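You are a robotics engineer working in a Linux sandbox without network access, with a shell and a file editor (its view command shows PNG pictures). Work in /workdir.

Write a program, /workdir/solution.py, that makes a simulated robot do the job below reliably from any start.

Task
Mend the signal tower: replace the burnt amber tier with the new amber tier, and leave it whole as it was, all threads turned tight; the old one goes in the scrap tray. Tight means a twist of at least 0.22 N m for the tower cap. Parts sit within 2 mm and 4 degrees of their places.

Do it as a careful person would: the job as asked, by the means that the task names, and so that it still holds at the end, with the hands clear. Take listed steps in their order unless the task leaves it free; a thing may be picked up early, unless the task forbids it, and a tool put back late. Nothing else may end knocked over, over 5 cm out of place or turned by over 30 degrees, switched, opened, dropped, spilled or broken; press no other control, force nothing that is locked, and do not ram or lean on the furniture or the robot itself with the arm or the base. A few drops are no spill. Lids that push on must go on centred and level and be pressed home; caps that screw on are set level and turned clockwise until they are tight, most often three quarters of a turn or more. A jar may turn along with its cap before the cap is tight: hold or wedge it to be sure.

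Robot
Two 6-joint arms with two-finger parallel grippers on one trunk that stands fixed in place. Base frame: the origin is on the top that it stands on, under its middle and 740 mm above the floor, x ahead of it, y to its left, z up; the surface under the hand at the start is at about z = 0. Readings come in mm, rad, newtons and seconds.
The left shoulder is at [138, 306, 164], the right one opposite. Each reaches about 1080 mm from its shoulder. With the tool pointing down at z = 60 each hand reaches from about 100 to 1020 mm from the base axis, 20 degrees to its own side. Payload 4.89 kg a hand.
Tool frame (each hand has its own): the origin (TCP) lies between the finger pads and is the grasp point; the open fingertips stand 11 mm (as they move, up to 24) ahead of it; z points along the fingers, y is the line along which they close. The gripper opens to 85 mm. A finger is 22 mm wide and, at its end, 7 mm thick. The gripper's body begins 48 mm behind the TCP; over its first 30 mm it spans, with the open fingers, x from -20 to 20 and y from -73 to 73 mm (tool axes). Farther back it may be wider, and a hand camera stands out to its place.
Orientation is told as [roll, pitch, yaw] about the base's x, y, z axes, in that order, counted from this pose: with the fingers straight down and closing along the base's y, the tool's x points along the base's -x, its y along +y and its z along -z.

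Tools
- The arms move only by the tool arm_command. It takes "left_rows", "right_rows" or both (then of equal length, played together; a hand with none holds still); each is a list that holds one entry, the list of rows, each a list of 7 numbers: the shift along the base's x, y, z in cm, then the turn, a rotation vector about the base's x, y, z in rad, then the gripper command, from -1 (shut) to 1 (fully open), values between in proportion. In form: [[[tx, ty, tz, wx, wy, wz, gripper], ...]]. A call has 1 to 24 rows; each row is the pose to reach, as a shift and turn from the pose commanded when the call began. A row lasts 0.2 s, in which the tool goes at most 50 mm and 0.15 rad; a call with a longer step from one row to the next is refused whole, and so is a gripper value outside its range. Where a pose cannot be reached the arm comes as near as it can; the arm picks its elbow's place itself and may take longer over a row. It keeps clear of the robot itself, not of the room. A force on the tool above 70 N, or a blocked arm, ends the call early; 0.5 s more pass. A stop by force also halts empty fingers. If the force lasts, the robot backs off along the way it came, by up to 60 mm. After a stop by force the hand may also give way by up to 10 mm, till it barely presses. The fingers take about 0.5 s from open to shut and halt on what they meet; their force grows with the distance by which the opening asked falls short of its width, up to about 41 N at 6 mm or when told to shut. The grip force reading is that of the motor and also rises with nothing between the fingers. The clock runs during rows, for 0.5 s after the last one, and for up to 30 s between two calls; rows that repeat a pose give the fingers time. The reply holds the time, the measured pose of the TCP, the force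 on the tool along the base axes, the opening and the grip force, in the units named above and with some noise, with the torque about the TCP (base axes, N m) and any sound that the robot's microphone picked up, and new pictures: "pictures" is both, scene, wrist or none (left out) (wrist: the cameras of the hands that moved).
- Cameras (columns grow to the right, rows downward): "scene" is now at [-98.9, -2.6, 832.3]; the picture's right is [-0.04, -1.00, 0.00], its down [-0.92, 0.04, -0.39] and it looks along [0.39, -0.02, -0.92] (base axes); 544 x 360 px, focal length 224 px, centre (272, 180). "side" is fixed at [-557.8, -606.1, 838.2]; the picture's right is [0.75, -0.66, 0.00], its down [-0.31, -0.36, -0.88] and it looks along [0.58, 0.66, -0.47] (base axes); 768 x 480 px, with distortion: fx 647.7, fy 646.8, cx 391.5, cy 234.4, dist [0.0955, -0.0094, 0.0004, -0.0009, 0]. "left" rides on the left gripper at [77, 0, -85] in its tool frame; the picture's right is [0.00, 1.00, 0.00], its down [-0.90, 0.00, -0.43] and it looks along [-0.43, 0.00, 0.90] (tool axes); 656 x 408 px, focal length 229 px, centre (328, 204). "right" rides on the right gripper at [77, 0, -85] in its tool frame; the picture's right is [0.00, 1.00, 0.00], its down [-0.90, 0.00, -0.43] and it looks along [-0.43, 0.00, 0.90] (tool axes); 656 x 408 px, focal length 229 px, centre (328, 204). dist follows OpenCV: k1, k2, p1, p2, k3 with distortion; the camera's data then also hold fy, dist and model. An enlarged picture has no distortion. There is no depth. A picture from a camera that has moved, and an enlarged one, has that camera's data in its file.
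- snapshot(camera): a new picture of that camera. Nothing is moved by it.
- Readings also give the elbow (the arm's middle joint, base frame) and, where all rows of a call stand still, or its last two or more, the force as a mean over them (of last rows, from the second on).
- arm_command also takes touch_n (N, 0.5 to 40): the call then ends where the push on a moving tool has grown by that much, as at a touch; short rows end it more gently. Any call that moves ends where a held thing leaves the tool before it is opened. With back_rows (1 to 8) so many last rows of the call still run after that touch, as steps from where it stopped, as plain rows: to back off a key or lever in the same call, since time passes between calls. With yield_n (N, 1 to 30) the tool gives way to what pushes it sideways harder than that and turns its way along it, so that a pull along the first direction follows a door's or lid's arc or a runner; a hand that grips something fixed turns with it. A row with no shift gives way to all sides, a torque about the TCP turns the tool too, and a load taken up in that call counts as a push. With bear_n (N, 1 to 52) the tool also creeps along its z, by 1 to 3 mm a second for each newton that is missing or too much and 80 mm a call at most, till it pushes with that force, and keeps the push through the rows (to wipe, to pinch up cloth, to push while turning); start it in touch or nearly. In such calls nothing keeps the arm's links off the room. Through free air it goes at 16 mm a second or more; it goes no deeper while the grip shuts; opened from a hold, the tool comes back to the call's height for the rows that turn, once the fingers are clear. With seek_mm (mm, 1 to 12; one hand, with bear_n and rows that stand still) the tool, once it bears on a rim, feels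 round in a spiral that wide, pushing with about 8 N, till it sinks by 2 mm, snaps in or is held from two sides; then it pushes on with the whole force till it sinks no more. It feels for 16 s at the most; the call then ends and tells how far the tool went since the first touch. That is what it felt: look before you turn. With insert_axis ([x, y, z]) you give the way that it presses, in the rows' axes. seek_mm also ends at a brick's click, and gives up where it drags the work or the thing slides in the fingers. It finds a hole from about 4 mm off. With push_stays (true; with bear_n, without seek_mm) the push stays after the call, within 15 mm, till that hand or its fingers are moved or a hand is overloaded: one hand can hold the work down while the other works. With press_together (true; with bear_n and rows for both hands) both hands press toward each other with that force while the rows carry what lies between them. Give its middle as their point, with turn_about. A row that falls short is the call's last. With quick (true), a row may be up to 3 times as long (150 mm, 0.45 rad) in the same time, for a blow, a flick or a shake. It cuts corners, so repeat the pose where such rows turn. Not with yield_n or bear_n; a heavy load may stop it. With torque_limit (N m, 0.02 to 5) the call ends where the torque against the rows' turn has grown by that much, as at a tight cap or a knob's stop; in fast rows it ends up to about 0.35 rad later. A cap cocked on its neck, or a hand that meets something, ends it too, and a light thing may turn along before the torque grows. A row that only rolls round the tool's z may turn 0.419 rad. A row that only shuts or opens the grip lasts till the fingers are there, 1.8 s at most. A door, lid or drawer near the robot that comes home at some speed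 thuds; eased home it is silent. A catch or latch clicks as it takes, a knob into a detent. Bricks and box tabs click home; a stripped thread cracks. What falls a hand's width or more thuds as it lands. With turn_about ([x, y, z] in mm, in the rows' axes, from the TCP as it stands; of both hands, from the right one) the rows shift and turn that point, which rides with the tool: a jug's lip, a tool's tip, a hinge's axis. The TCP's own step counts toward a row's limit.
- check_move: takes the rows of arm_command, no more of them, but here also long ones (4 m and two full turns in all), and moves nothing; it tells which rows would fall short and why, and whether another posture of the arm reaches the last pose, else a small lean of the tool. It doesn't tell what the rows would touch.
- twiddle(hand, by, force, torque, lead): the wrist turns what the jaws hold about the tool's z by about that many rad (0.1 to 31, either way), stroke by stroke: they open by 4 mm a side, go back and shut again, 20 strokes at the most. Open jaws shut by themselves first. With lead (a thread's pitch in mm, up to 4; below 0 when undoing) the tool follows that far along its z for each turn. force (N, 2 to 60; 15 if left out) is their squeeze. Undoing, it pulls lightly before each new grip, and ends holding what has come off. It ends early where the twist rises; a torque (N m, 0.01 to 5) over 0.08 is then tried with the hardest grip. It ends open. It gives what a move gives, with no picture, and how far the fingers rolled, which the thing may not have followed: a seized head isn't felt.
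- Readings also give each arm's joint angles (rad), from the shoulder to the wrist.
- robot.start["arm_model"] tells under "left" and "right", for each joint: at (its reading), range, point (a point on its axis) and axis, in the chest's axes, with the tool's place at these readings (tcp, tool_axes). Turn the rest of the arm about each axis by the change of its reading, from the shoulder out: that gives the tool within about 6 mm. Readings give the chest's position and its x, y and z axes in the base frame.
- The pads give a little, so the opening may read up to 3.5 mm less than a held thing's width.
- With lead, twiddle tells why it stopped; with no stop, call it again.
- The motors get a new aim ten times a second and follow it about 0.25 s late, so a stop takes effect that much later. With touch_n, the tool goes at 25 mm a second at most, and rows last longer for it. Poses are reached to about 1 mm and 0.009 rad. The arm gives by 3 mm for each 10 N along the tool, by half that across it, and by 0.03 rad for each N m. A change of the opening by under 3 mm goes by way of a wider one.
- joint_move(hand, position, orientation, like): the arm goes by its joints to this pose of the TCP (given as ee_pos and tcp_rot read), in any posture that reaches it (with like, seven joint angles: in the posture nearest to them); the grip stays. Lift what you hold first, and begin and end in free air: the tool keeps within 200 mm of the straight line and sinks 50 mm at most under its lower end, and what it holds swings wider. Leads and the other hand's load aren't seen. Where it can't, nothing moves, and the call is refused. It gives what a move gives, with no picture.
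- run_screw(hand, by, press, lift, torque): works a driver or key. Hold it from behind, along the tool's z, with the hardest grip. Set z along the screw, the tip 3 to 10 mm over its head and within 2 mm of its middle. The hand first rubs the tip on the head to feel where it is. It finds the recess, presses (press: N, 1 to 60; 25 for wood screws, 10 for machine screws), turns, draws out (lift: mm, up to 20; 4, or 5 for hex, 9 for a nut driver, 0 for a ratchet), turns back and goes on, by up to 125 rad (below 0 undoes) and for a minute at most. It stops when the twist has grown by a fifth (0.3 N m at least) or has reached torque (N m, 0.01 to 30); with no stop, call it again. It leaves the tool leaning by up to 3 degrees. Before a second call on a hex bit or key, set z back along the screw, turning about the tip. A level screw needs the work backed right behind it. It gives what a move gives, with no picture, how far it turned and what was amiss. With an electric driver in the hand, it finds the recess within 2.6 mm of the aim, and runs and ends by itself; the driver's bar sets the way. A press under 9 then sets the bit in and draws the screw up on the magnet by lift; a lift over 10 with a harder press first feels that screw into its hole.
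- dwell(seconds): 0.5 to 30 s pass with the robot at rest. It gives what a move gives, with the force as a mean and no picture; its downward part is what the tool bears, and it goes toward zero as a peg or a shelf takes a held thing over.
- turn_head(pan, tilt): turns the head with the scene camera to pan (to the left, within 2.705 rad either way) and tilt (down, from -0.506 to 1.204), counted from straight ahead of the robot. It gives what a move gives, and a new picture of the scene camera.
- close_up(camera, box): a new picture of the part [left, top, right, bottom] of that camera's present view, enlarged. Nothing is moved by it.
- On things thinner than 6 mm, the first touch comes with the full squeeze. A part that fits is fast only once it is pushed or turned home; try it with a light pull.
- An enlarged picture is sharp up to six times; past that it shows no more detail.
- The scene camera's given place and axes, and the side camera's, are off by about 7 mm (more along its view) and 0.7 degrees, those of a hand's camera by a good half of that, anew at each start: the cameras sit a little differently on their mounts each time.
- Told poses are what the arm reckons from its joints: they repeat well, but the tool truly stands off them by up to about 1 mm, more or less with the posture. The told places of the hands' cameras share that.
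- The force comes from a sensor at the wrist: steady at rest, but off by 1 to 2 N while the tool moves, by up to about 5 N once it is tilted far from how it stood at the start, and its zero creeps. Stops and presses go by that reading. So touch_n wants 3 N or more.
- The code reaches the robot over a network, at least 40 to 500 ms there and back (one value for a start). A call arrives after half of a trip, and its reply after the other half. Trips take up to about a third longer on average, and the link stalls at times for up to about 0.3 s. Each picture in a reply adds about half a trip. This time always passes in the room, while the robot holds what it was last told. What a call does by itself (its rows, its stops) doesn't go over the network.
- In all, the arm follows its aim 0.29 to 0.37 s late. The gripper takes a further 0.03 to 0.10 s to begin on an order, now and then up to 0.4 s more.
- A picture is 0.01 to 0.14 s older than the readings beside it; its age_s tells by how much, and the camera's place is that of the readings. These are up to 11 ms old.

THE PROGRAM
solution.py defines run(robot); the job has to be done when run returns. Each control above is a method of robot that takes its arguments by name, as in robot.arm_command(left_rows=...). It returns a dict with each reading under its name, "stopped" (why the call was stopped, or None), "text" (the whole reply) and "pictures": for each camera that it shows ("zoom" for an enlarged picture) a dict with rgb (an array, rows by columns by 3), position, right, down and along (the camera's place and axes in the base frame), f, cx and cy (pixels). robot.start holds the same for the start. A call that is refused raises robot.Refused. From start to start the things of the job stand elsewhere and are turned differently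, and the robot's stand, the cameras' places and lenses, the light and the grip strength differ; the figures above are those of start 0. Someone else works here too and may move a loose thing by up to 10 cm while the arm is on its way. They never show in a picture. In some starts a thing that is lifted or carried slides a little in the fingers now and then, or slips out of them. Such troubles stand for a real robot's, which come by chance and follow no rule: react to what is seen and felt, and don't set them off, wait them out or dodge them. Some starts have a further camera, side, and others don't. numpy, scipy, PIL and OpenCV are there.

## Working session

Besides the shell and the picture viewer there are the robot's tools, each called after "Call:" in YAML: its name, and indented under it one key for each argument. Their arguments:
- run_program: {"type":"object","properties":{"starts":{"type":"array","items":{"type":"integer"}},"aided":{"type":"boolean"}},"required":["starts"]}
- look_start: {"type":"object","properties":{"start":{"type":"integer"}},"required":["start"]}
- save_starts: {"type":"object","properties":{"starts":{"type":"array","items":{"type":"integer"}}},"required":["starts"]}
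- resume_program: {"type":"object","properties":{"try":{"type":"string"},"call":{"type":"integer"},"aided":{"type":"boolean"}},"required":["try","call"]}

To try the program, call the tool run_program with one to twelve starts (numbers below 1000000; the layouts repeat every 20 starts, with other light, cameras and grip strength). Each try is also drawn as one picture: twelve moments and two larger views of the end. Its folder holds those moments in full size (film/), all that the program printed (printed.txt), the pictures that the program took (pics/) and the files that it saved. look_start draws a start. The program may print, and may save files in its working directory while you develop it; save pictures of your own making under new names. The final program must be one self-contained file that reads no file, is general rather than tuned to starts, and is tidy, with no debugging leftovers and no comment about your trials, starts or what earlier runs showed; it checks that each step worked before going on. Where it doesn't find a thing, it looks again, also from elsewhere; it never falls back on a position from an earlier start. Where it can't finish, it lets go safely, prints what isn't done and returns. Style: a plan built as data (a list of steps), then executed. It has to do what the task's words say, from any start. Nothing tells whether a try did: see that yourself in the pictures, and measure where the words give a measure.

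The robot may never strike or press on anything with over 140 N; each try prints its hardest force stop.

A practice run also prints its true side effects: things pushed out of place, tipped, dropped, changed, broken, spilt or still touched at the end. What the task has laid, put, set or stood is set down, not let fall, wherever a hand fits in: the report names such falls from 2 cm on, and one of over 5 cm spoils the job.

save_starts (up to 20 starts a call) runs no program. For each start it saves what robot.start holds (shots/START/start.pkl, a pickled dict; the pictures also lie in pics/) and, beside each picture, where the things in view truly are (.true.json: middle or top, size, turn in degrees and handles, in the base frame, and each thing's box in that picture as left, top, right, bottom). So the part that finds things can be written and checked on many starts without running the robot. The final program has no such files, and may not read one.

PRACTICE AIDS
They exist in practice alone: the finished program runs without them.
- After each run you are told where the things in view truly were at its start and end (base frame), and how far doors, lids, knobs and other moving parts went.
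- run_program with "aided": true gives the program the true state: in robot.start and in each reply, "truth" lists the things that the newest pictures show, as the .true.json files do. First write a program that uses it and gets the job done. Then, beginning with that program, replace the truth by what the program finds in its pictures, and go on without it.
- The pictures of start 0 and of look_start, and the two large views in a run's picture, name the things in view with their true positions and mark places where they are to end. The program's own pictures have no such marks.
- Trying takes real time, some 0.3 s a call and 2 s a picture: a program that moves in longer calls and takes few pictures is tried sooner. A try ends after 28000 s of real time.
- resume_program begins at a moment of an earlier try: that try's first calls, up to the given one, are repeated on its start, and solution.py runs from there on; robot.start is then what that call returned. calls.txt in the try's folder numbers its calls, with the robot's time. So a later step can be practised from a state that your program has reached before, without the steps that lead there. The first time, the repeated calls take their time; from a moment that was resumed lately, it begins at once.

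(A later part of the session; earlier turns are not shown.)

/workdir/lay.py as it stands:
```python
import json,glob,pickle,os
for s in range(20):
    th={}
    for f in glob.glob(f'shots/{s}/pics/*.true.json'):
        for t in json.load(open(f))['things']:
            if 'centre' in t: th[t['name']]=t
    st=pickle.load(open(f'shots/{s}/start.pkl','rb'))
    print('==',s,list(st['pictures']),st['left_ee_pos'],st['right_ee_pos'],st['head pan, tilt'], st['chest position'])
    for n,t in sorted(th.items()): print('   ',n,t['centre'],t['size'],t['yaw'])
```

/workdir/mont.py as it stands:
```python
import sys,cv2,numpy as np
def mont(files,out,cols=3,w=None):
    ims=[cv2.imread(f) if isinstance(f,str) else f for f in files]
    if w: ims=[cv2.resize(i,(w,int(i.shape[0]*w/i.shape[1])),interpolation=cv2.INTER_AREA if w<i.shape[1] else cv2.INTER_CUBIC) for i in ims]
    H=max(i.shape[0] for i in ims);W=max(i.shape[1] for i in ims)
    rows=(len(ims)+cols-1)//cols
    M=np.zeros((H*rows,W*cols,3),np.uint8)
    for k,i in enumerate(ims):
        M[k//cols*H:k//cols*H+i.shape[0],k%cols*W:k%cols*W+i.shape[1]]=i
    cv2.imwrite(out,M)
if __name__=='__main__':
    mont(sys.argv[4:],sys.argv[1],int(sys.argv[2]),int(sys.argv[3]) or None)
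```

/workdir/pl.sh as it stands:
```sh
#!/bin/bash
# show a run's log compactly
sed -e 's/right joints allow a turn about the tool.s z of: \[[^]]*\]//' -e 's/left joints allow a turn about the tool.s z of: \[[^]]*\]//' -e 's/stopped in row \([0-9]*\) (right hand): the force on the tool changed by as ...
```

View /workdir/runs/012_start9/pics/009_right.png

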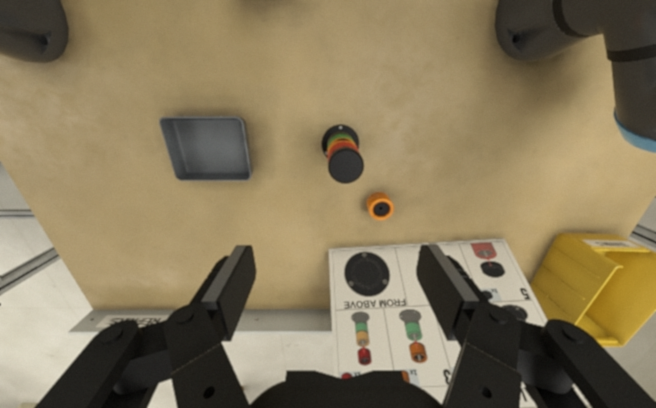

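View /workdir/v/zooms.png

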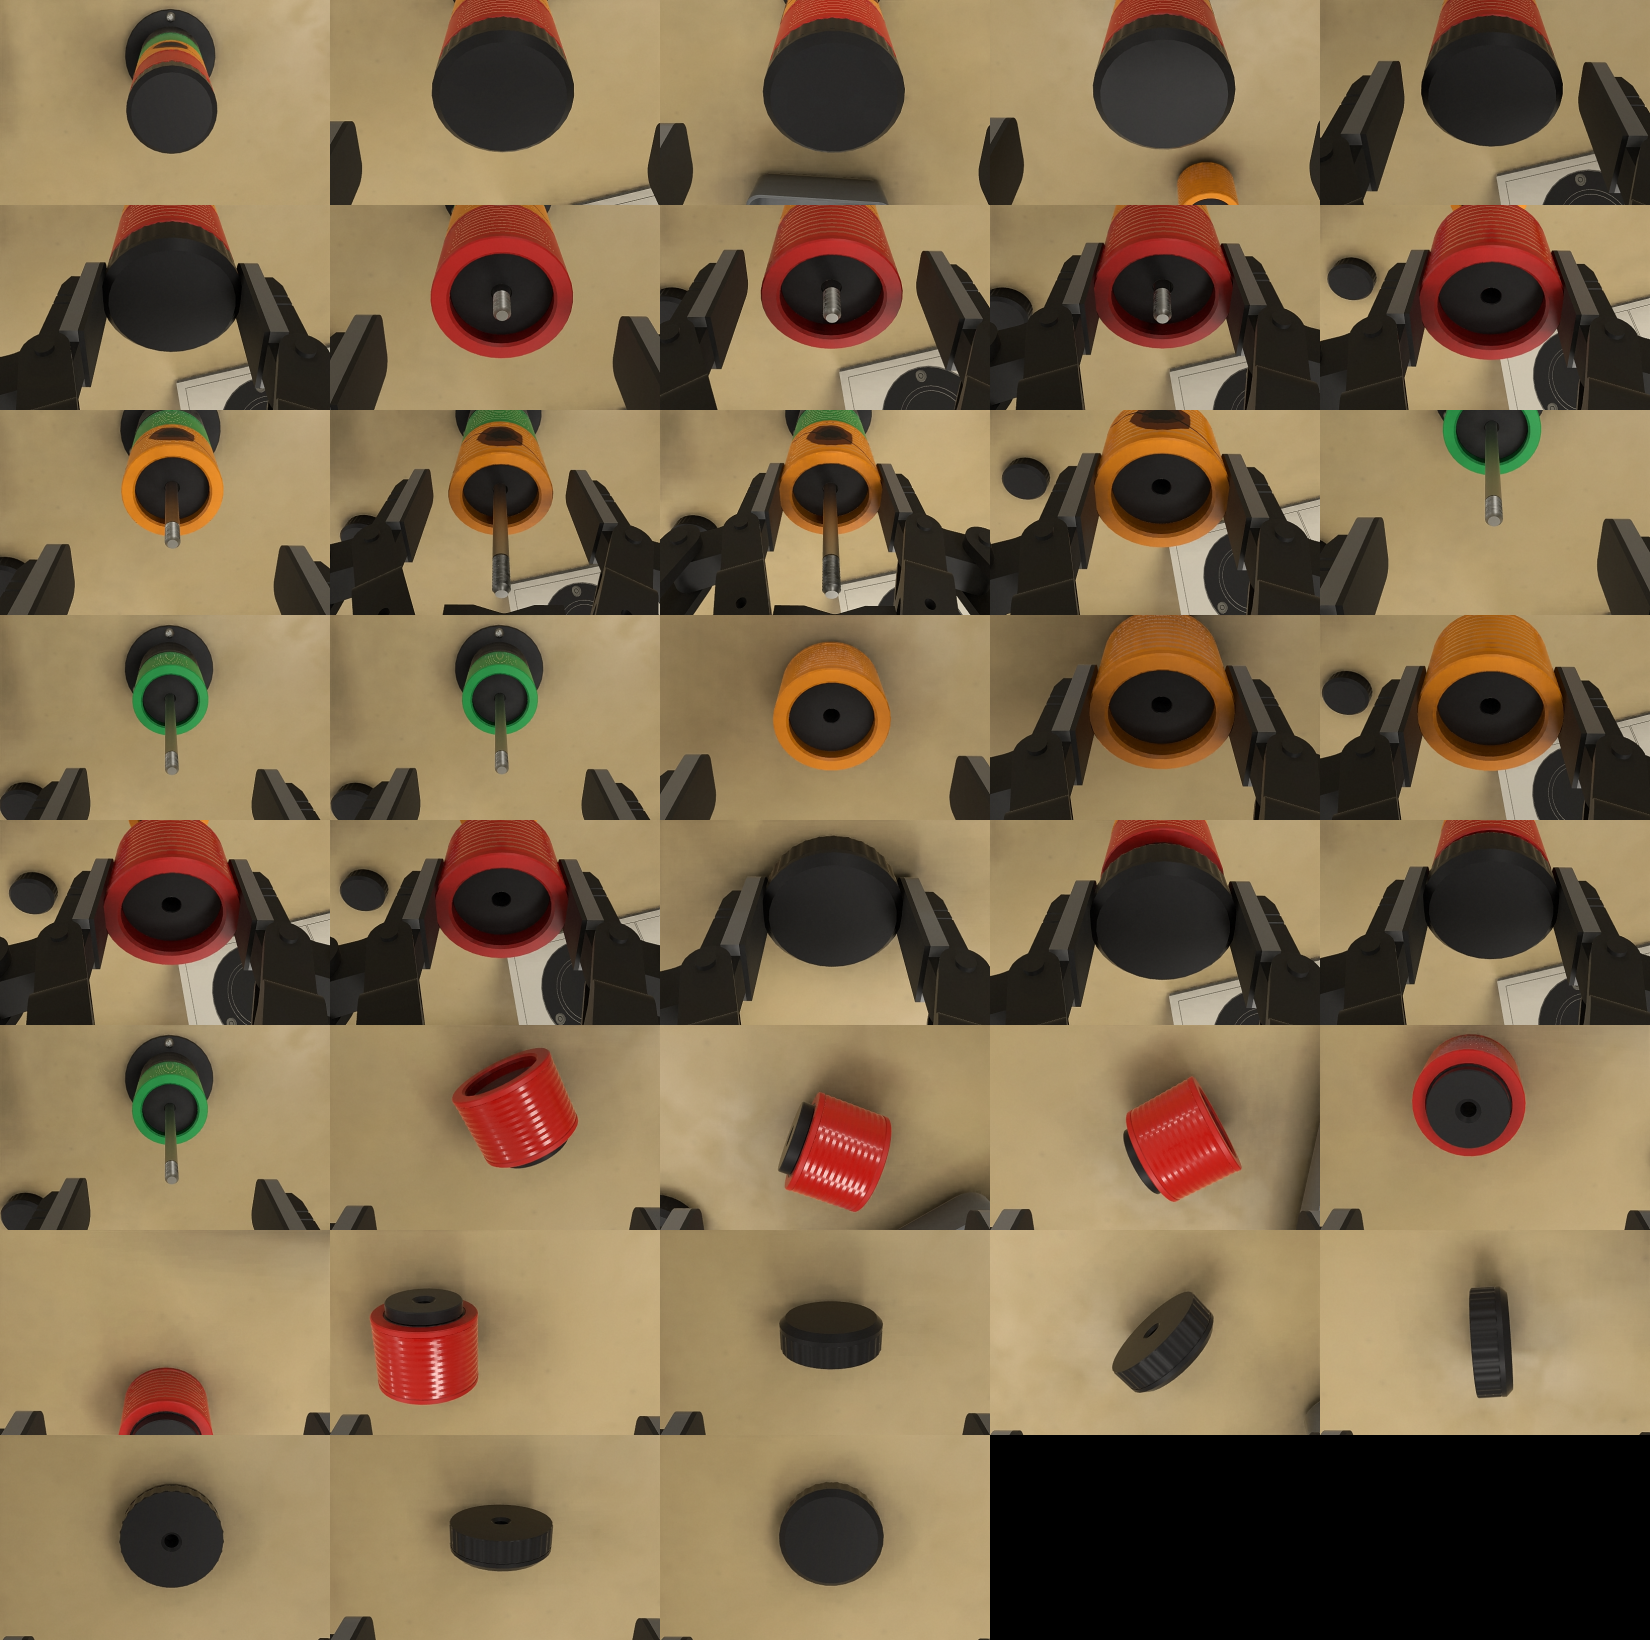

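```bash
cd /workdir && cat lib0.py; ls runs/002_start1/pics runs/003_start1/pics | head -80; python3 lay.py | grep -E "==|leaflet|new amber|tower cap|bin" | cut -c1-150
```

```text
import numpy as np, cv2
from scipy.spatial.transform import Rotation as Rot
R0=np.diag([-1.,1,-1])
def proj(p,X):
    d=np.array(X,float)-p['position']
    return np.array([p['cx']+p['f']*(d@p['right'])/(d@p['along']),p['cy']+p['f']*(d@p['down'])/(d@p['along'])])
def grip_for(gap): return float(np.clip(gap/85*2-1,-1,1))
class Arm:
    def __init__(s,robot,side):
        s.robot=robot;s.side=side;s.r=robot.start;s.g=1.0
        if s.r[side+'_finger_force']>10: s.g=-1.0
    @property
    def p(s): return np.array(s.r[s.side+'_ee_pos'],float)
    @property
    def rot(s): return Rot.from_euler('xyz',s.r[s.side+'_tcp_rot'])
    @property
    def yaw(s):
        q=s.r[s.side+'_joint angles'];y=s.r[s.side+'_tcp_rot'][2];e=q[0]-q[6]
        return y+2*np.pi*np.round((e-y)/(2*np.pi))
    def show(s,tag=''):
        r=s.r;k=s.side
        print(tag,'t',r['clock'],r[k+'_ee_pos'],r[k+'_tcp_rot'],'F',r[k+'_force'],'T',r[k+'_torque'],'gap',r[k+'_finger_gap'],r[k+'_finger_force'],'q',r[k+'_joint angles'],r['stopped'])
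    def cmd(s,rows,**kw):
        s.r=s.robot.arm_command(**{s.side+'_rows':[[[float(v) for v in r] for r in rows]]},**kw)
        return s.r
    def go(s,p,yaw=None,step=40,g=None,hold=1,tag='go',**kw):
        if g is not None: s.g=g
        for it in range(5):
            d=np.array(p,float)-s.p
            y=s.yaw if yaw is None else yaw
            w=(Rot.from_euler('z',y)*s.rot.inv()).as_rotvec()
            dy=y-s.yaw
            if abs(dy)>2.5: w=np.array([0,0,dy])
            n=int(max(1,np.ceil(np.linalg.norm(d)/step),np.ceil(np.linalg.norm(w)/0.14)))
            m=min(n,24-hold)
            rows=[list(d*k/n/10)+list(w*k/n)+[s.g] for k in range(1,m+1)]
            rows+=[rows[-1]]*hold
            s.cmd(rows,**kw)
            if m==n or s.r['stopped']: break
        s.show(tag)
        return s.r
    def grip(s,g,n=1):
        s.g=g
        s.cmd([[0,0,0,0,0,0,g]]*n); s.show('grip')
    def zoom(s,X,size):
        p=s.robot.snapshot(camera=s.side)['pictures'][s.side]
        c=proj(p,X);d=(np.array(X)-p['position'])@p['along']
        h=max(68,size*p['f']/d);w=h*656/408
        x0=np.clip(c[0]-w/2,0,656-w);y0=np.clip(c[1]-h/2,0,408-h)
        return s.robot.close_up(camera=s.side,box=[int(x0),int(y0),int(x0+w),int(y0+h)])['pictures']['zoom']
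def truth(r,name):
    for t in r['truth']:
        if t['name']==name and 'centre' in t: return np.array(t['centre'])
def park_left(L):
    b=np.array([60,420.])
    d=L.p[:2]-b; a0=np.arctan2(d[1],d[0]); r0=np.hypot(*d); z0=L.p[2]
    a1=1.9;r1=480
    n=24;rows=[]
    for k in range(1,n+1):
        t=k/n;a=a0+(a1-a0)*t;r=r0+(r1-r0)*t
        q=np.array([*(b+r*np.array([np.cos(a),np.sin(a)])),z0+(460-z0)*min(1,3*t)])
        rows.append(list((q-L.p)/10)+[0,0,(a-a0),1])
    L.cmd(rows,quick=True);L.show('park')

def brief(r):
    print([l for l in r['text'].split('\n') if not l.startswith(('left','chest','head','right_elb','right_joint'))])
def tr(robot,*names):
    for t in robot.snapshot(camera='right')['truth']:
        if t['name'] in names: print('   TRUE',t['name'],t.get('centre'),t['yaw'],t.get('tilt'))

def gol(A,p,yaw,lean,step=40,tag='gol',**kw):
    for it in range(5):
        p0=A.p;y0=A.yaw;l0=A.r['right_tcp_rot'][1];R=A.rot
        d=np.array(p,float)-p0
        n=int(max(1,np.ceil(np.linalg.norm(d)/step),np.ceil(np.hypot(yaw-y0,lean-l0)/0.12)))
        m=min(n,23)
        rows=[list(d*k/n/10)+list((Rot.from_euler('xyz',[0,l0+(lean-l0)*k/n,y0+(yaw-y0)*k/n])*R.inv()).as_rotvec())+[A.g] for k in range(1,m+1)]
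        A.cmd(rows+rows[-1:],**kw)
        if m==n or A.r['stopped']: break
    A.show(tag)
def quarter(A,c,yaw,h0,h1,name):
    a=max(2,24.5-h0);b=max(25.5-h1,.6*a)
    u=np.array([np.cos(yaw),np.sin(yaw),0]);up=np.array([0,0,1.])
    c0=np.array([c[0],c[1],h0]);c1=np.array([c[0],c[1],h1])
    A.g=grip_for(78)
    gol(A,c0+b*u+(a+70)*up,yaw,.96)
    gol(A,c0+b*u+a*up,yaw,.96,step=15)
    A.grip(-1,3)
    gol(A,c0+b*u+(a+30)*up,yaw,.96,step=15)
    gol(A,c1-a*u+(b+30)*up,yaw,.96-np.pi/2)
    tr(A.robot,name)
    gol(A,c1-a*u+(b+5)*up,yaw,.96-np.pi/2,step=15)
    gol(A,c1-a*u+(b-5)*up,yaw,.96-np.pi/2,step=1,touch_n=3)
    A.robot.snapshot(camera='scene')
    A.grip(grip_for(78),3)
    gol(A,A.p+[0,0,70],yaw,.96-np.pi/2)
    gol(A,[c[0],c[1],120],yaw,0)
    tr(A.robot,name)
    A.zoom(c1,100)
runs/002_start1/pics:
000_left.json
000_left.png
000_right.json
000_right.png
000_scene.json
000_scene.png
000_side.json
000_side.png
001_zoom.json
001_zoom.png
002_zoom.json
002_zoom.png
003_zoom.json
003_zoom.png
004_zoom.json
004_zoom.png
005_zoom.json
005_zoom.png
006_zoom.json
006_zoom.png
007_zoom.json
007_zoom.png
009_zoom.json
009_zoom.png
010_zoom.json
010_zoom.png
011_zoom.json
011_zoom.png
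012_zoom.json
012_zoom.png

runs/003_start1/pics:
000_left.json
000_left.png
000_right.json
000_right.png
000_scene.json
000_scene.png
000_side.json
000_side.png
005_right.json
005_right.png
007_zoom.json
007_zoom.png
011_right.json
011_right.png
012_zoom.json
012_zoom.png
016_right.json
016_right.png
017_zoom.json
017_zoom.png
021_right.json
021_right.png
022_zoom.json
022_zoom.png
027_right.json
027_right.png
028_zoom.json
028_zoom.png
031_right.json
031_right.png
032_zoom.json
032_zoom.png
035_right.json
035_right.png
== 0 ['scene', 'right', 'left', 'side'] [515.7, 569.8, 405.1] [474.3, -20.1, 393.1] [-0.044, 1.171] [0.0, -0.1, 164.0]
    leaflet [451.0, 282.0, 133.0] [420.0, 193.0, 265.0] -98.0
    new amber tier [205.0, 266.0, 21.0] [48.0, 48.0, 42.0] -96.0
    parts bin [600.0, 740.0, 63.0] [150.0, 235.0, 125.0] -92.0
    tower cap [275.0, 150.0, 156.0] [50.0, 50.0, 16.0] -90.0
== 1 ['scene', 'right', 'left', 'side'] [507.8, 239.9, 376.4] [499.5, -254.8, 438.9] [0.017, 1.133] [0.1, 0.0, 163.8]
    leaflet [531.0, 243.0, 133.0] [420.0, 193.0, 265.0] -71.0
    new amber tier [248.0, 193.0, 21.0] [48.0, 48.0, 42.0] 41.0
    tower cap [275.0, 0.0, 156.0] [50.0, 50.0, 16.0] -90.0
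== 2 ['scene', 'right', 'left', 'side'] [464.4, 99.3, 407.6] [503.3, -348.7, 393.3] [-0.319, 1.105] [0.0, 0.0, 164.0]
    leaflet [501.0, 150.0, 133.0] [420.0, 193.0, 265.0] -81.0
    new amber tier [236.0, 89.0, 21.0] [48.0, 48.0, 42.0] -57.0
    tower cap [225.0, 0.0, 156.0] [50.0, 50.0, 16.0] -90.0
== 3 ['scene', 'right', 'left', 'side'] [557.1, 237.3, 340.1] [516.5, -218.9, 400.7] [0.038, 1.168] [-0.1, -0.1, 164.0]
    leaflet [504.0, 231.0, 133.0] [420.0, 193.0, 265.0] -109.0
    new amber tier [299.0, 138.0, 21.0] [48.0, 48.0, 42.0] -170.0
    tower cap [225.0, 50.0, 156.0] [50.0, 50.0, 16.0] -90.0
== 4 ['scene', 'right', 'left', 'side'] [482.1, 474.2, 341.2] [474.3, -4.0, 402.3] [0.188, 1.194] [-0.0, -0.0, 164.1]
    leaflet [537.0, 288.0, 133.0] [420.0, 193.0, 265.0] -91.0
    new amber tier [8.0, 255.0, 21.0] [48.0, 48.0, 42.0] 149.0
    parts bin [550.0, 690.0, 63.0] [150.0, 235.0, 125.0] -92.0
    tower cap [225.0, 100.0, 156.0] [50.0, 50.0, 16.0] -90.0
== 5 ['scene', 'right', 'left', 'side'] [469.2, 308.4, 443.1] [378.7, -86.4, 441.9] [-0.162, 1.112] [0.1, 0.2, 164.0]
    leaflet [611.0, 337.0, 133.0] [420.0, 193.0, 265.0] -70.0
    new amber tier [266.0, -10.0, 21.0] [48.0, 48.0, 42.0] -42.0
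    tower cap [325.0, 100.0, 156.0] [50.0, 50.0, 16.0] -90.0
== 6 ['scene', 'right', 'left', 'side'] [528.2, 379.6, 345.8] [473.0, -36.5, 441.1] [0.126, 1.073] [-0.1, 0.0, 163.9]
    leaflet [596.0, 384.0, 133.0] [420.0, 193.0, 265.0] -81.0
    new amber tier [280.0, 45.0, 21.0] [48.0, 48.0, 42.0] -57.0
    tower cap [325.0, 150.0, 156.0] [50.0, 50.0, 16.0] -90.0
== 7 ['scene', 'right', 'left', 'side'] [553.1, 243.0, 343.7] [488.6, -276.0, 409.7] [-0.148, 1.162] [-0.1, 0.2, 164.0]
    leaflet [527.0, 230.0, 133.0] [420.0, 193.0, 265.0] -99.0
    new amber tier [210.0, 211.0, 21.0] [48.0, 48.0, 42.0] 34.0
    tower cap [275.0, 0.0, 156.0] [50.0, 50.0, 16.0] -90.0
== 8 ['scene', 'right', 'left', 'side'] [509.8, 236.1, 413.8] [380.6, -77.2, 439.9] [-0.175, 1.002] [0.1, -0.1, 163.9]
    leaflet [654.0, 254.0, 133.0] [420.0, 193.0, 265.0] -85.0
    new amber tier [485.0, 244.0, 21.0] [48.0, 48.0, 42.0] 87.0
    tower cap [325.0, 50.0, 156.0] [50.0, 50.0, 16.0] -90.0
== 9 ['scene', 'right', 'left', 'side'] [506.2, 394.3, 364.6] [558.1, -56.3, 358.8] [0.087, 1.105] [0.1, -0.1, 164.1]
    leaflet [608.0, 293.0, 133.0] [420.0, 193.0, 265.0] -86.0
    new amber tier [401.0, 186.0, 21.0] [48.0, 48.0, 42.0] -132.0
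    parts bin [600.0, 690.0, 63.0] [150.0, 235.0, 125.0] -92.0
    tower cap [275.0, 100.0, 156.0] [50.0, 50.0, 16.0] -90.0
== 10 ['scene', 'right', 'left', 'side'] [525.5, 197.4, 350.3] [538.6, -261.7, 369.9] [-0.239, 1.175] [0.0, 0.0, 164.0]
    leaflet [486.0, 315.0, 133.0] [420.0, 193.0, 265.0] -105.0
    new amber tier [189.0, 103.0, 21.0] [48.0, 48.0, 42.0] -60.0
    tower cap [275.0, 50.0, 156.0] [50.0, 50.0, 16.0] -90.0
== 11 ['scene', 'right', 'left', 'side'] [440.2, 177.2, 432.6] [513.3, -226.3, 359.0] [-0.087, 1.063] [0.1, -0.1, 164.0]
    leaflet [616.0, 253.0, 133.0] [420.0, 193.0, 265.0] -96.0
    new amber tier [407.0, 255.0, 21.0] [48.0, 48.0, 42.0] -147.0
    tower cap [325.0, 0.0, 156.0] [50.0, 50.0, 16.0] -90.0
== 12 ['scene', 'right', 'left', 'side'] [547.6, 123.7, 357.5] [508.3, -389.0, 393.7] [-0.461, 0.979] [-0.1, -0.0, 164.0]
    leaflet [557.0, 189.0, 133.0] [420.0, 193.0, 265.0] -77.0
    new amber tier [352.0, -116.0, 21.0] [48.0, 48.0, 42.0] -105.0
    tower cap [275.0, 0.0, 156.0] [50.0, 50.0, 16.0] -90.0
== 13 ['scene', 'right', 'left', 'side'] [459.0, 119.5, 421.4] [458.6, -322.7, 447.7] [-0.66, 0.97] [-0.0, -0.0, 164.0]
    leaflet [598.0, 267.0, 133.0] [420.0, 193.0, 265.0] -85.0
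    new amber tier [430.0, -2.0, 21.0] [48.0, 48.0, 42.0] 86.0
    tower cap [325.0, 0.0, 156.0] [50.0, 50.0, 16.0] -90.0
== 14 ['scene', 'right', 'left', 'side'] [474.0, 30.5, 414.2] [509.7, -388.5, 346.6] [-0.429, 1.082] [0.0, 0.0, 164.0]
    leaflet [571.0, 139.0, 133.0] [420.0, 193.0, 265.0] -97.0
    new amber tier [209.0, -6.0, 21.0] [48.0, 48.0, 42.0] 15.0
    tower cap [325.0, -50.0, 156.0] [50.0, 50.0, 16.0] -90.0
== 15 ['scene', 'right', 'left', 'side'] [436.4, 352.9, 425.4] [468.8, -69.9, 431.1] [0.033, 1.086] [0.3, 0.1, 164.0]
    leaflet [549.0, 352.0, 133.0] [420.0, 193.0, 265.0] -88.0
    new amber tier [270.0, 175.0, 21.0] [48.0, 48.0, 42.0] -128.0
    tower cap [325.0, 100.0, 156.0] [50.0, 50.0, 16.0] -90.0
== 16 ['scene', 'right', 'left', 'side'] [507.5, 308.3, 428.6] [520.7, -207.7, 387.1] [-0.061, 1.1] [-0.0, -0.0, 164.0]
    leaflet [545.0, 253.0, 133.0] [420.0, 193.0, 265.0] -84.0
    new amber tier [261.0, 139.0, 21.0] [48.0, 48.0, 42.0] -138.0
    tower cap [325.0, 50.0, 156.0] [50.0, 50.0, 16.0] -90.0
== 17 ['scene', 'right', 'left', 'side'] [455.6, 133.8, 395.7] [508.8, -236.6, 427.8] [-0.054, 1.026] [-0.0, 0.1, 164.0]
    leaflet [565.0, 248.0, 133.0] [420.0, 193.0, 265.0] -103.0
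    new amber tier [341.0, 215.0, 21.0] [48.0, 48.0, 42.0] -53.0
    tower cap [275.0, 0.0, 156.0] [50.0, 50.0, 16.0] -90.0
== 18 ['scene', 'right', 'left', 'side'] [567.4, 445.3, 357.6] [540.6, -151.0, 369.9] [-0.068, 1.182] [-0.1, -0.0, 164.0]
    leaflet [483.0, 352.0, 133.0] [420.0, 193.0, 265.0] -93.0
    new amber tier [136.0, 112.0, 21.0] [48.0, 48.0, 42.0] -150.0
    parts bin [600.0, 690.0, 63.0] [150.0, 235.0, 125.0] -92.0
    tower cap [275.0, 100.0, 156.0] [50.0, 50.0, 16.0] -90.0
== 19 ['scene', 'right', 'left', 'side'] [452.3, 144.8, 418.5] [557.9, -264.6, 381.0] [-0.155, 1.182] [-0.0, -0.1, 163.9]
    leaflet [557.0, 193.0, 133.0] [420.0, 193.0, 265.0] -78.0
    new amber tier [178.0, 239.0, 21.0] [48.0, 48.0, 42.0] -64.0
    tower cap [275.0, 0.0, 156.0] [50.0, 50.0, 16.0] -90.0
```

```bash
cd /workdir && python3 mont.py v/a.png 3 540 runs/002_start1/pics/0*_zoom.png
```

```text
(no output)
```

View /workdir/v/a.png

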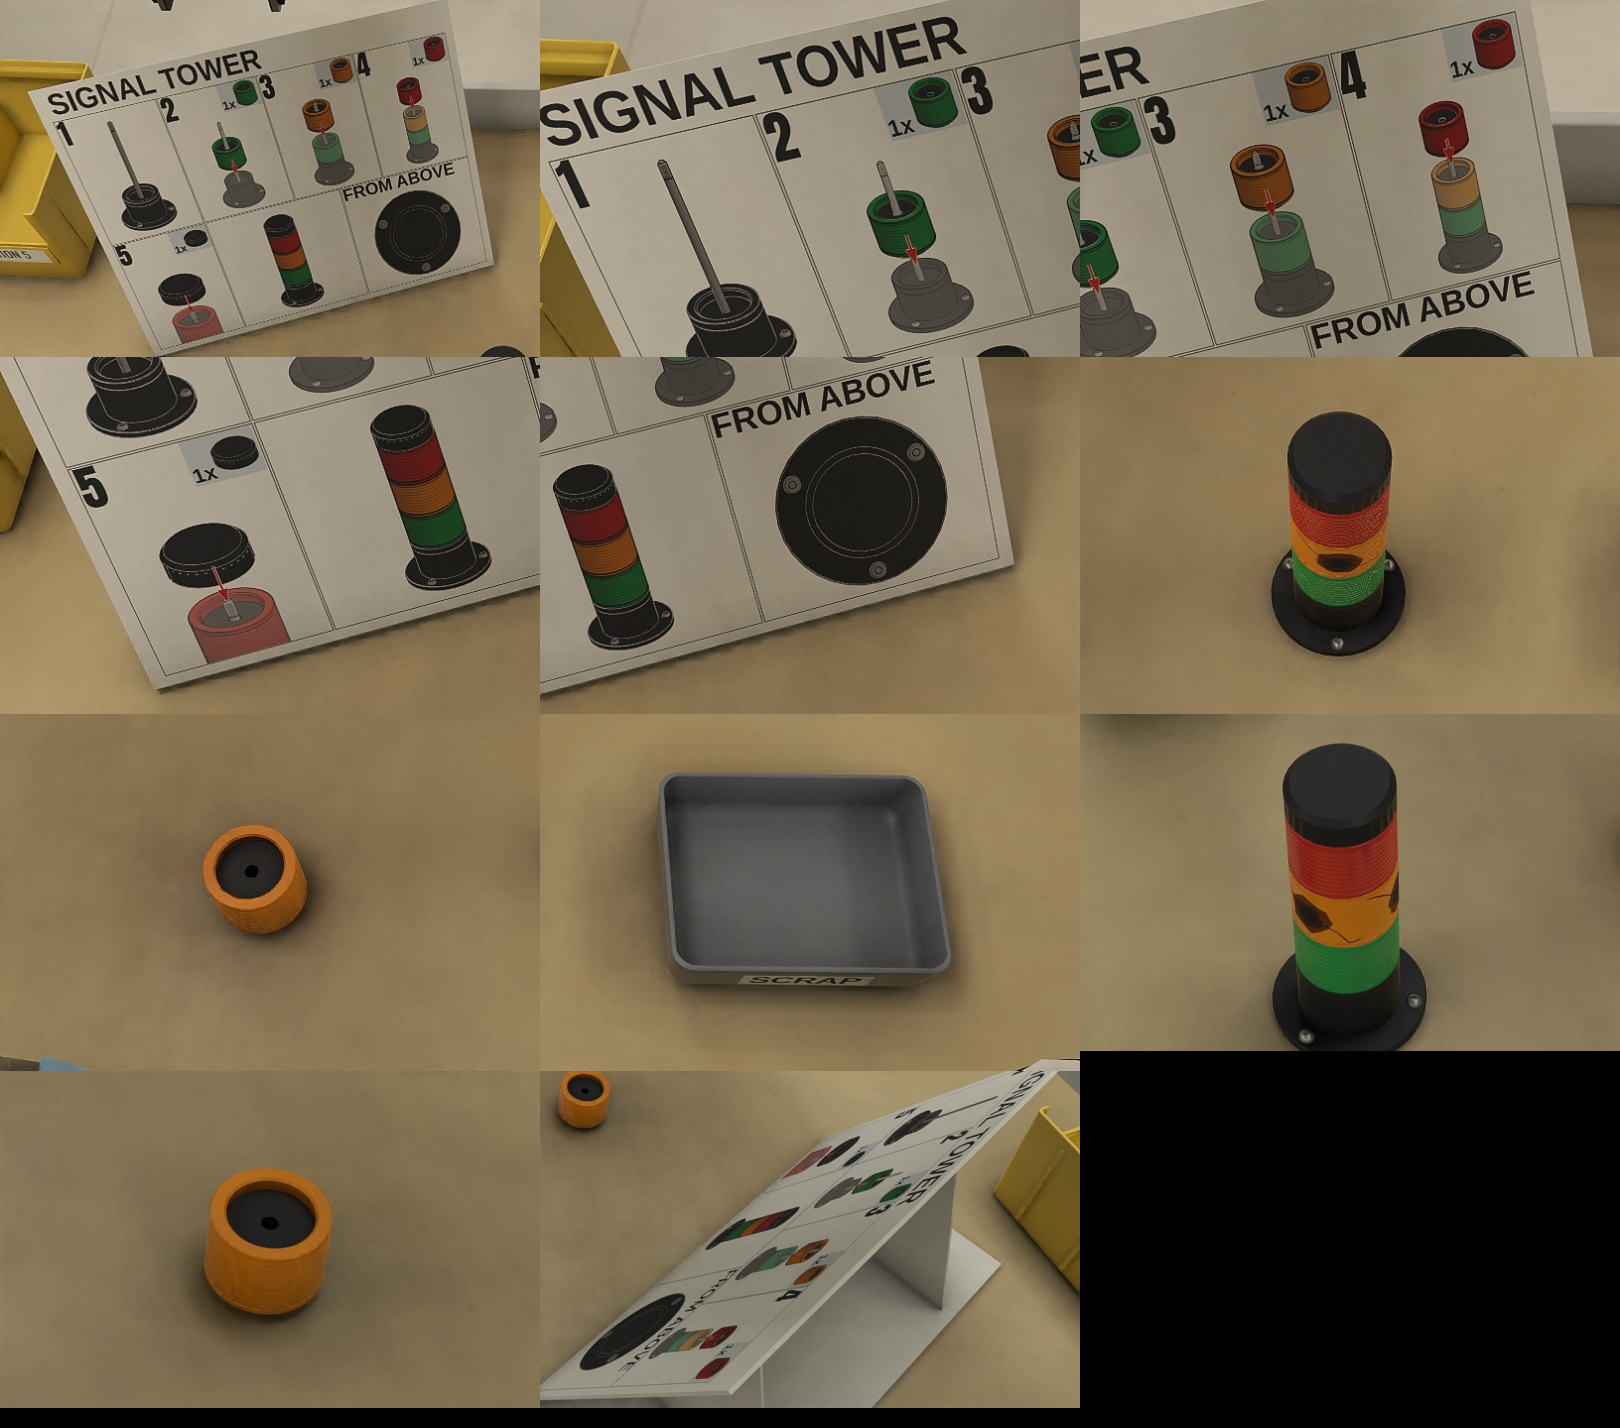

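```bash
cd /workdir && ./pl.sh 012_start16 220 | tail -32; echo ------; ./pl.sh 012_start14 200 | tail -22; ls runs/012_start16/film runs/012_start16/pics | tail -40
```

```text
  [154 t376] sight red tier [475.6 -64.8] -> True ([475.6, -65.9,  21.2]), [0., 0., 1.]), 'yaw -0.00', ([476.0, -66.0, 21.0], 0))
  [154 t376] grasp red tier [475.6 -65.9  45.5] -0.005
  [161 t387] measure_hold red tier -> 0.007 ('off', [ -0.3,  -0.4, -28.6]), 'at', [365.7,  32.3, 185.1]), ([366.0, 33.0, 185.0], 0))
  [162 t389] lower_on_rod red tier 127.000 0.000
      #165 arm_command [324.7  50.2 155.7] F [0.4, -0.3, 1.1] gap 48.3 TOUCH row 13
  [172 t407] on_tower red tier -> Match([324.1  49.6 126.8] ax [  0.   0. 100.] ov 0.94 n 544) ([325.0, 50.0, 127.0], 0)
[172 t407] transfer cap screw_on
  [176 t412] sight cap [215.2 -29.6] -> True ([214.6, -29.9,   8.2]), [0., 0., 1.]), 'yaw 0.26', ([215.0, -30.0, 8.0], 0))
  [176 t412] grasp cap [214.6 -29.9  23. ] 0.260
   INJECTED DROP cap near [365.9, 32.5, 217.9]
Trouble with the cap: the part slipped out of the fingers.
  [181 t426] free_hand 
      #188 arm_command [164.3 356.7 245. ] F [-0.1, -0.3, -0.2] gap 72.0 right hand out of reach, approached as far as the arm can: row 9 (row 9: the arm would meet the other arm; short by 9.0 mm and 0.07 rad)
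Trouble with the cap: the arm could not reach its aim.
  [188 t438] free_hand 
      #190 arm_command [164.3 356.6 248.7] F [0.4, -0.1, -0.2] gap 72.0 right hand out of reach, approached as far as the arm can: row 1 (row 1: the arm would meet the other arm; short by 24.0 mm and 0.0 rad)
Trouble with the cap: the arm could not reach its aim.
  [190 t440] free_hand 
      #192 arm_command [164.3 356.5 248.7] F [0.2, -0.4, 0.0] gap 72.0 right hand out of reach, approached as far as the arm can: row 1 (row 1: the arm would meet the other arm; short by 26.0 mm and 0.0 rad)
Trouble with the cap: the arm could not reach its aim.
  [192 t442] free_hand 
      #194 arm_command [164.3 356.5 248.7] F [0.1, -0.1, -0.3] gap 72.0 right hand out of reach, approached as far as the arm can: row 1 (row 1: the arm would meet the other arm; short by 26.0 mm and 0.0 rad)
Trouble with the cap: the arm could not reach its aim.
  [194 t444] free_hand 
      #196 arm_command [164.3 356.5 248.7] F [0.1, -0.1, -0.4] gap 72.0 right hand out of reach, approached as far as the arm can: row 1 (row 1: the arm would meet the other arm; short by 26.0 mm and 0.0 rad)
Trouble with the cap: the arm could not reach its aim.
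  [196 t446] free_hand 
Stopped: the cap could not be dealt with.
Not done: transfer cap screw_on; inspect.
[197 t447] free_hand 
end 198 448.0
                                                                                                                                                                                                                            
------
  [143 t437] turn_over new tier
    [144 t441] grasp new tier [414.6 -50.1  32.6] -0.031
      #149 arm_command [415.1 -50.6  69. ] F [0.6, 0.4, 0.5] gap 80.4 TOUCH row 9
Trouble with the new tier: the fingers met something over the new tier.
  [149 t454] free_hand 
  [158 t472] sight new tier [416.7 -48.7] -> True ([414.5, -50.2,  24.6]), [0., 1., 0.]), 'yaw 0.78', ([415.0, -51.0, 25.0], 90))
  [158 t472] turn_over new tier
    [159 t475] grasp new tier [414.5 -50.2  32.6] -0.034
      #164 arm_command [415.2 -49.6  70.8] F [0.6, 0.0, 0.3] gap 80.4 TOUCH row 8
Trouble with the new tier: the fingers met something over the new tier.
  [164 t489] free_hand 
  [173 t506] sight new tier [416.9 -49.3] -> True ([414.6, -50.5,  24.8]), [0., 1., 0.]), 'yaw 0.78', ([415.0, -51.0, 25.0], 90))
  [173 t506] turn_over new tier
    [174 t510] grasp new tier [414.6 -50.5  32.8] -0.031
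      #179 arm_command [415.  -50.3  68.4] F [1.7, -0.2, 0.1] gap 80.4 TOUCH row 9
Trouble with the new tier: the fingers met something over the new tier.
  [179 t523] free_hand 
Stopped: the new tier could not be dealt with.
Not done: transfer new tier stack; transfer red tier stack; transfer cap screw_on; inspect.
[180 t526] free_hand 
end 181 527.6
                                                                                                                                                                                                        
015_zoom.json
015_zoom.png
018_zoom.json
018_zoom.png
041_right.json
041_right.png
044_zoom.json
044_zoom.png
061_zoom.json
061_zoom.png
079_zoom.json
079_zoom.png
081_zoom.json
081_zoom.png
098_zoom.json
098_zoom.png
125_right.json
125_right.png
129_zoom.json
129_zoom.png
148_right.json
148_right.png
157_right.json
157_right.png
161_zoom.json
161_zoom.png
168_zoom.json
168_zoom.png
178_zoom.json
178_zoom.png
182_zoom.json
182_zoom.png
190_zoom.json
190_zoom.png
202_zoom.json
202_zoom.png
206_zoom.json
206_zoom.png
218_right.json
218_right.png
```

```bash
cd /workdir && python3 - <<'E'
import cv2
a=cv2.imread('runs/012_start16/pics/218_right.png')
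b=cv2.resize(a[100:230,270:420],None,fx=5,fy=5,interpolation=cv2.INTER_CUBIC)
cv2.imwrite('v/b.png',b)
E
ls runs/012_start16/film; cat runs/012_start16/calls.txt | sed -n 170,200p | cut -c1-160
```

```text
00_0s.png
01_13s.png
02_35s.png
03_129s.png
04_156s.png
05_186s.png
06_207s.png
07_246s.png
08_289s.png
09_340s.png
10_401s.png
11_448s.png
170 403.5 s arm_command
171 404.6 s arm_command
172 406.3 s arm_command
173 407.4 s arm_command
174 407.4 s close_up
175 408.6 s arm_command
176 410.7 s arm_command
177 412.4 s arm_command
178 412.5 s close_up
179 413.7 s arm_command
180 417.6 s arm_command
181 419.2 s arm_command
182 421.5 s arm_command
183 423.8 s arm_command
184 425.5 s arm_command
185 427.0 s arm_command
186 428.1 s arm_command
187 430.1 s arm_command
188 431.8 s arm_command
189 431.9 s snapshot
190 435.4 s arm_command
191 437.9 s arm_command
192 439.0 s arm_command
193 439.9 s arm_command
194 441.0 s arm_command
195 441.9 s arm_command
196 443.0 s arm_command
197 443.8 s arm_command
198 444.9 s arm_command
199 445.8 s arm_command
200 446.9 s arm_command
```

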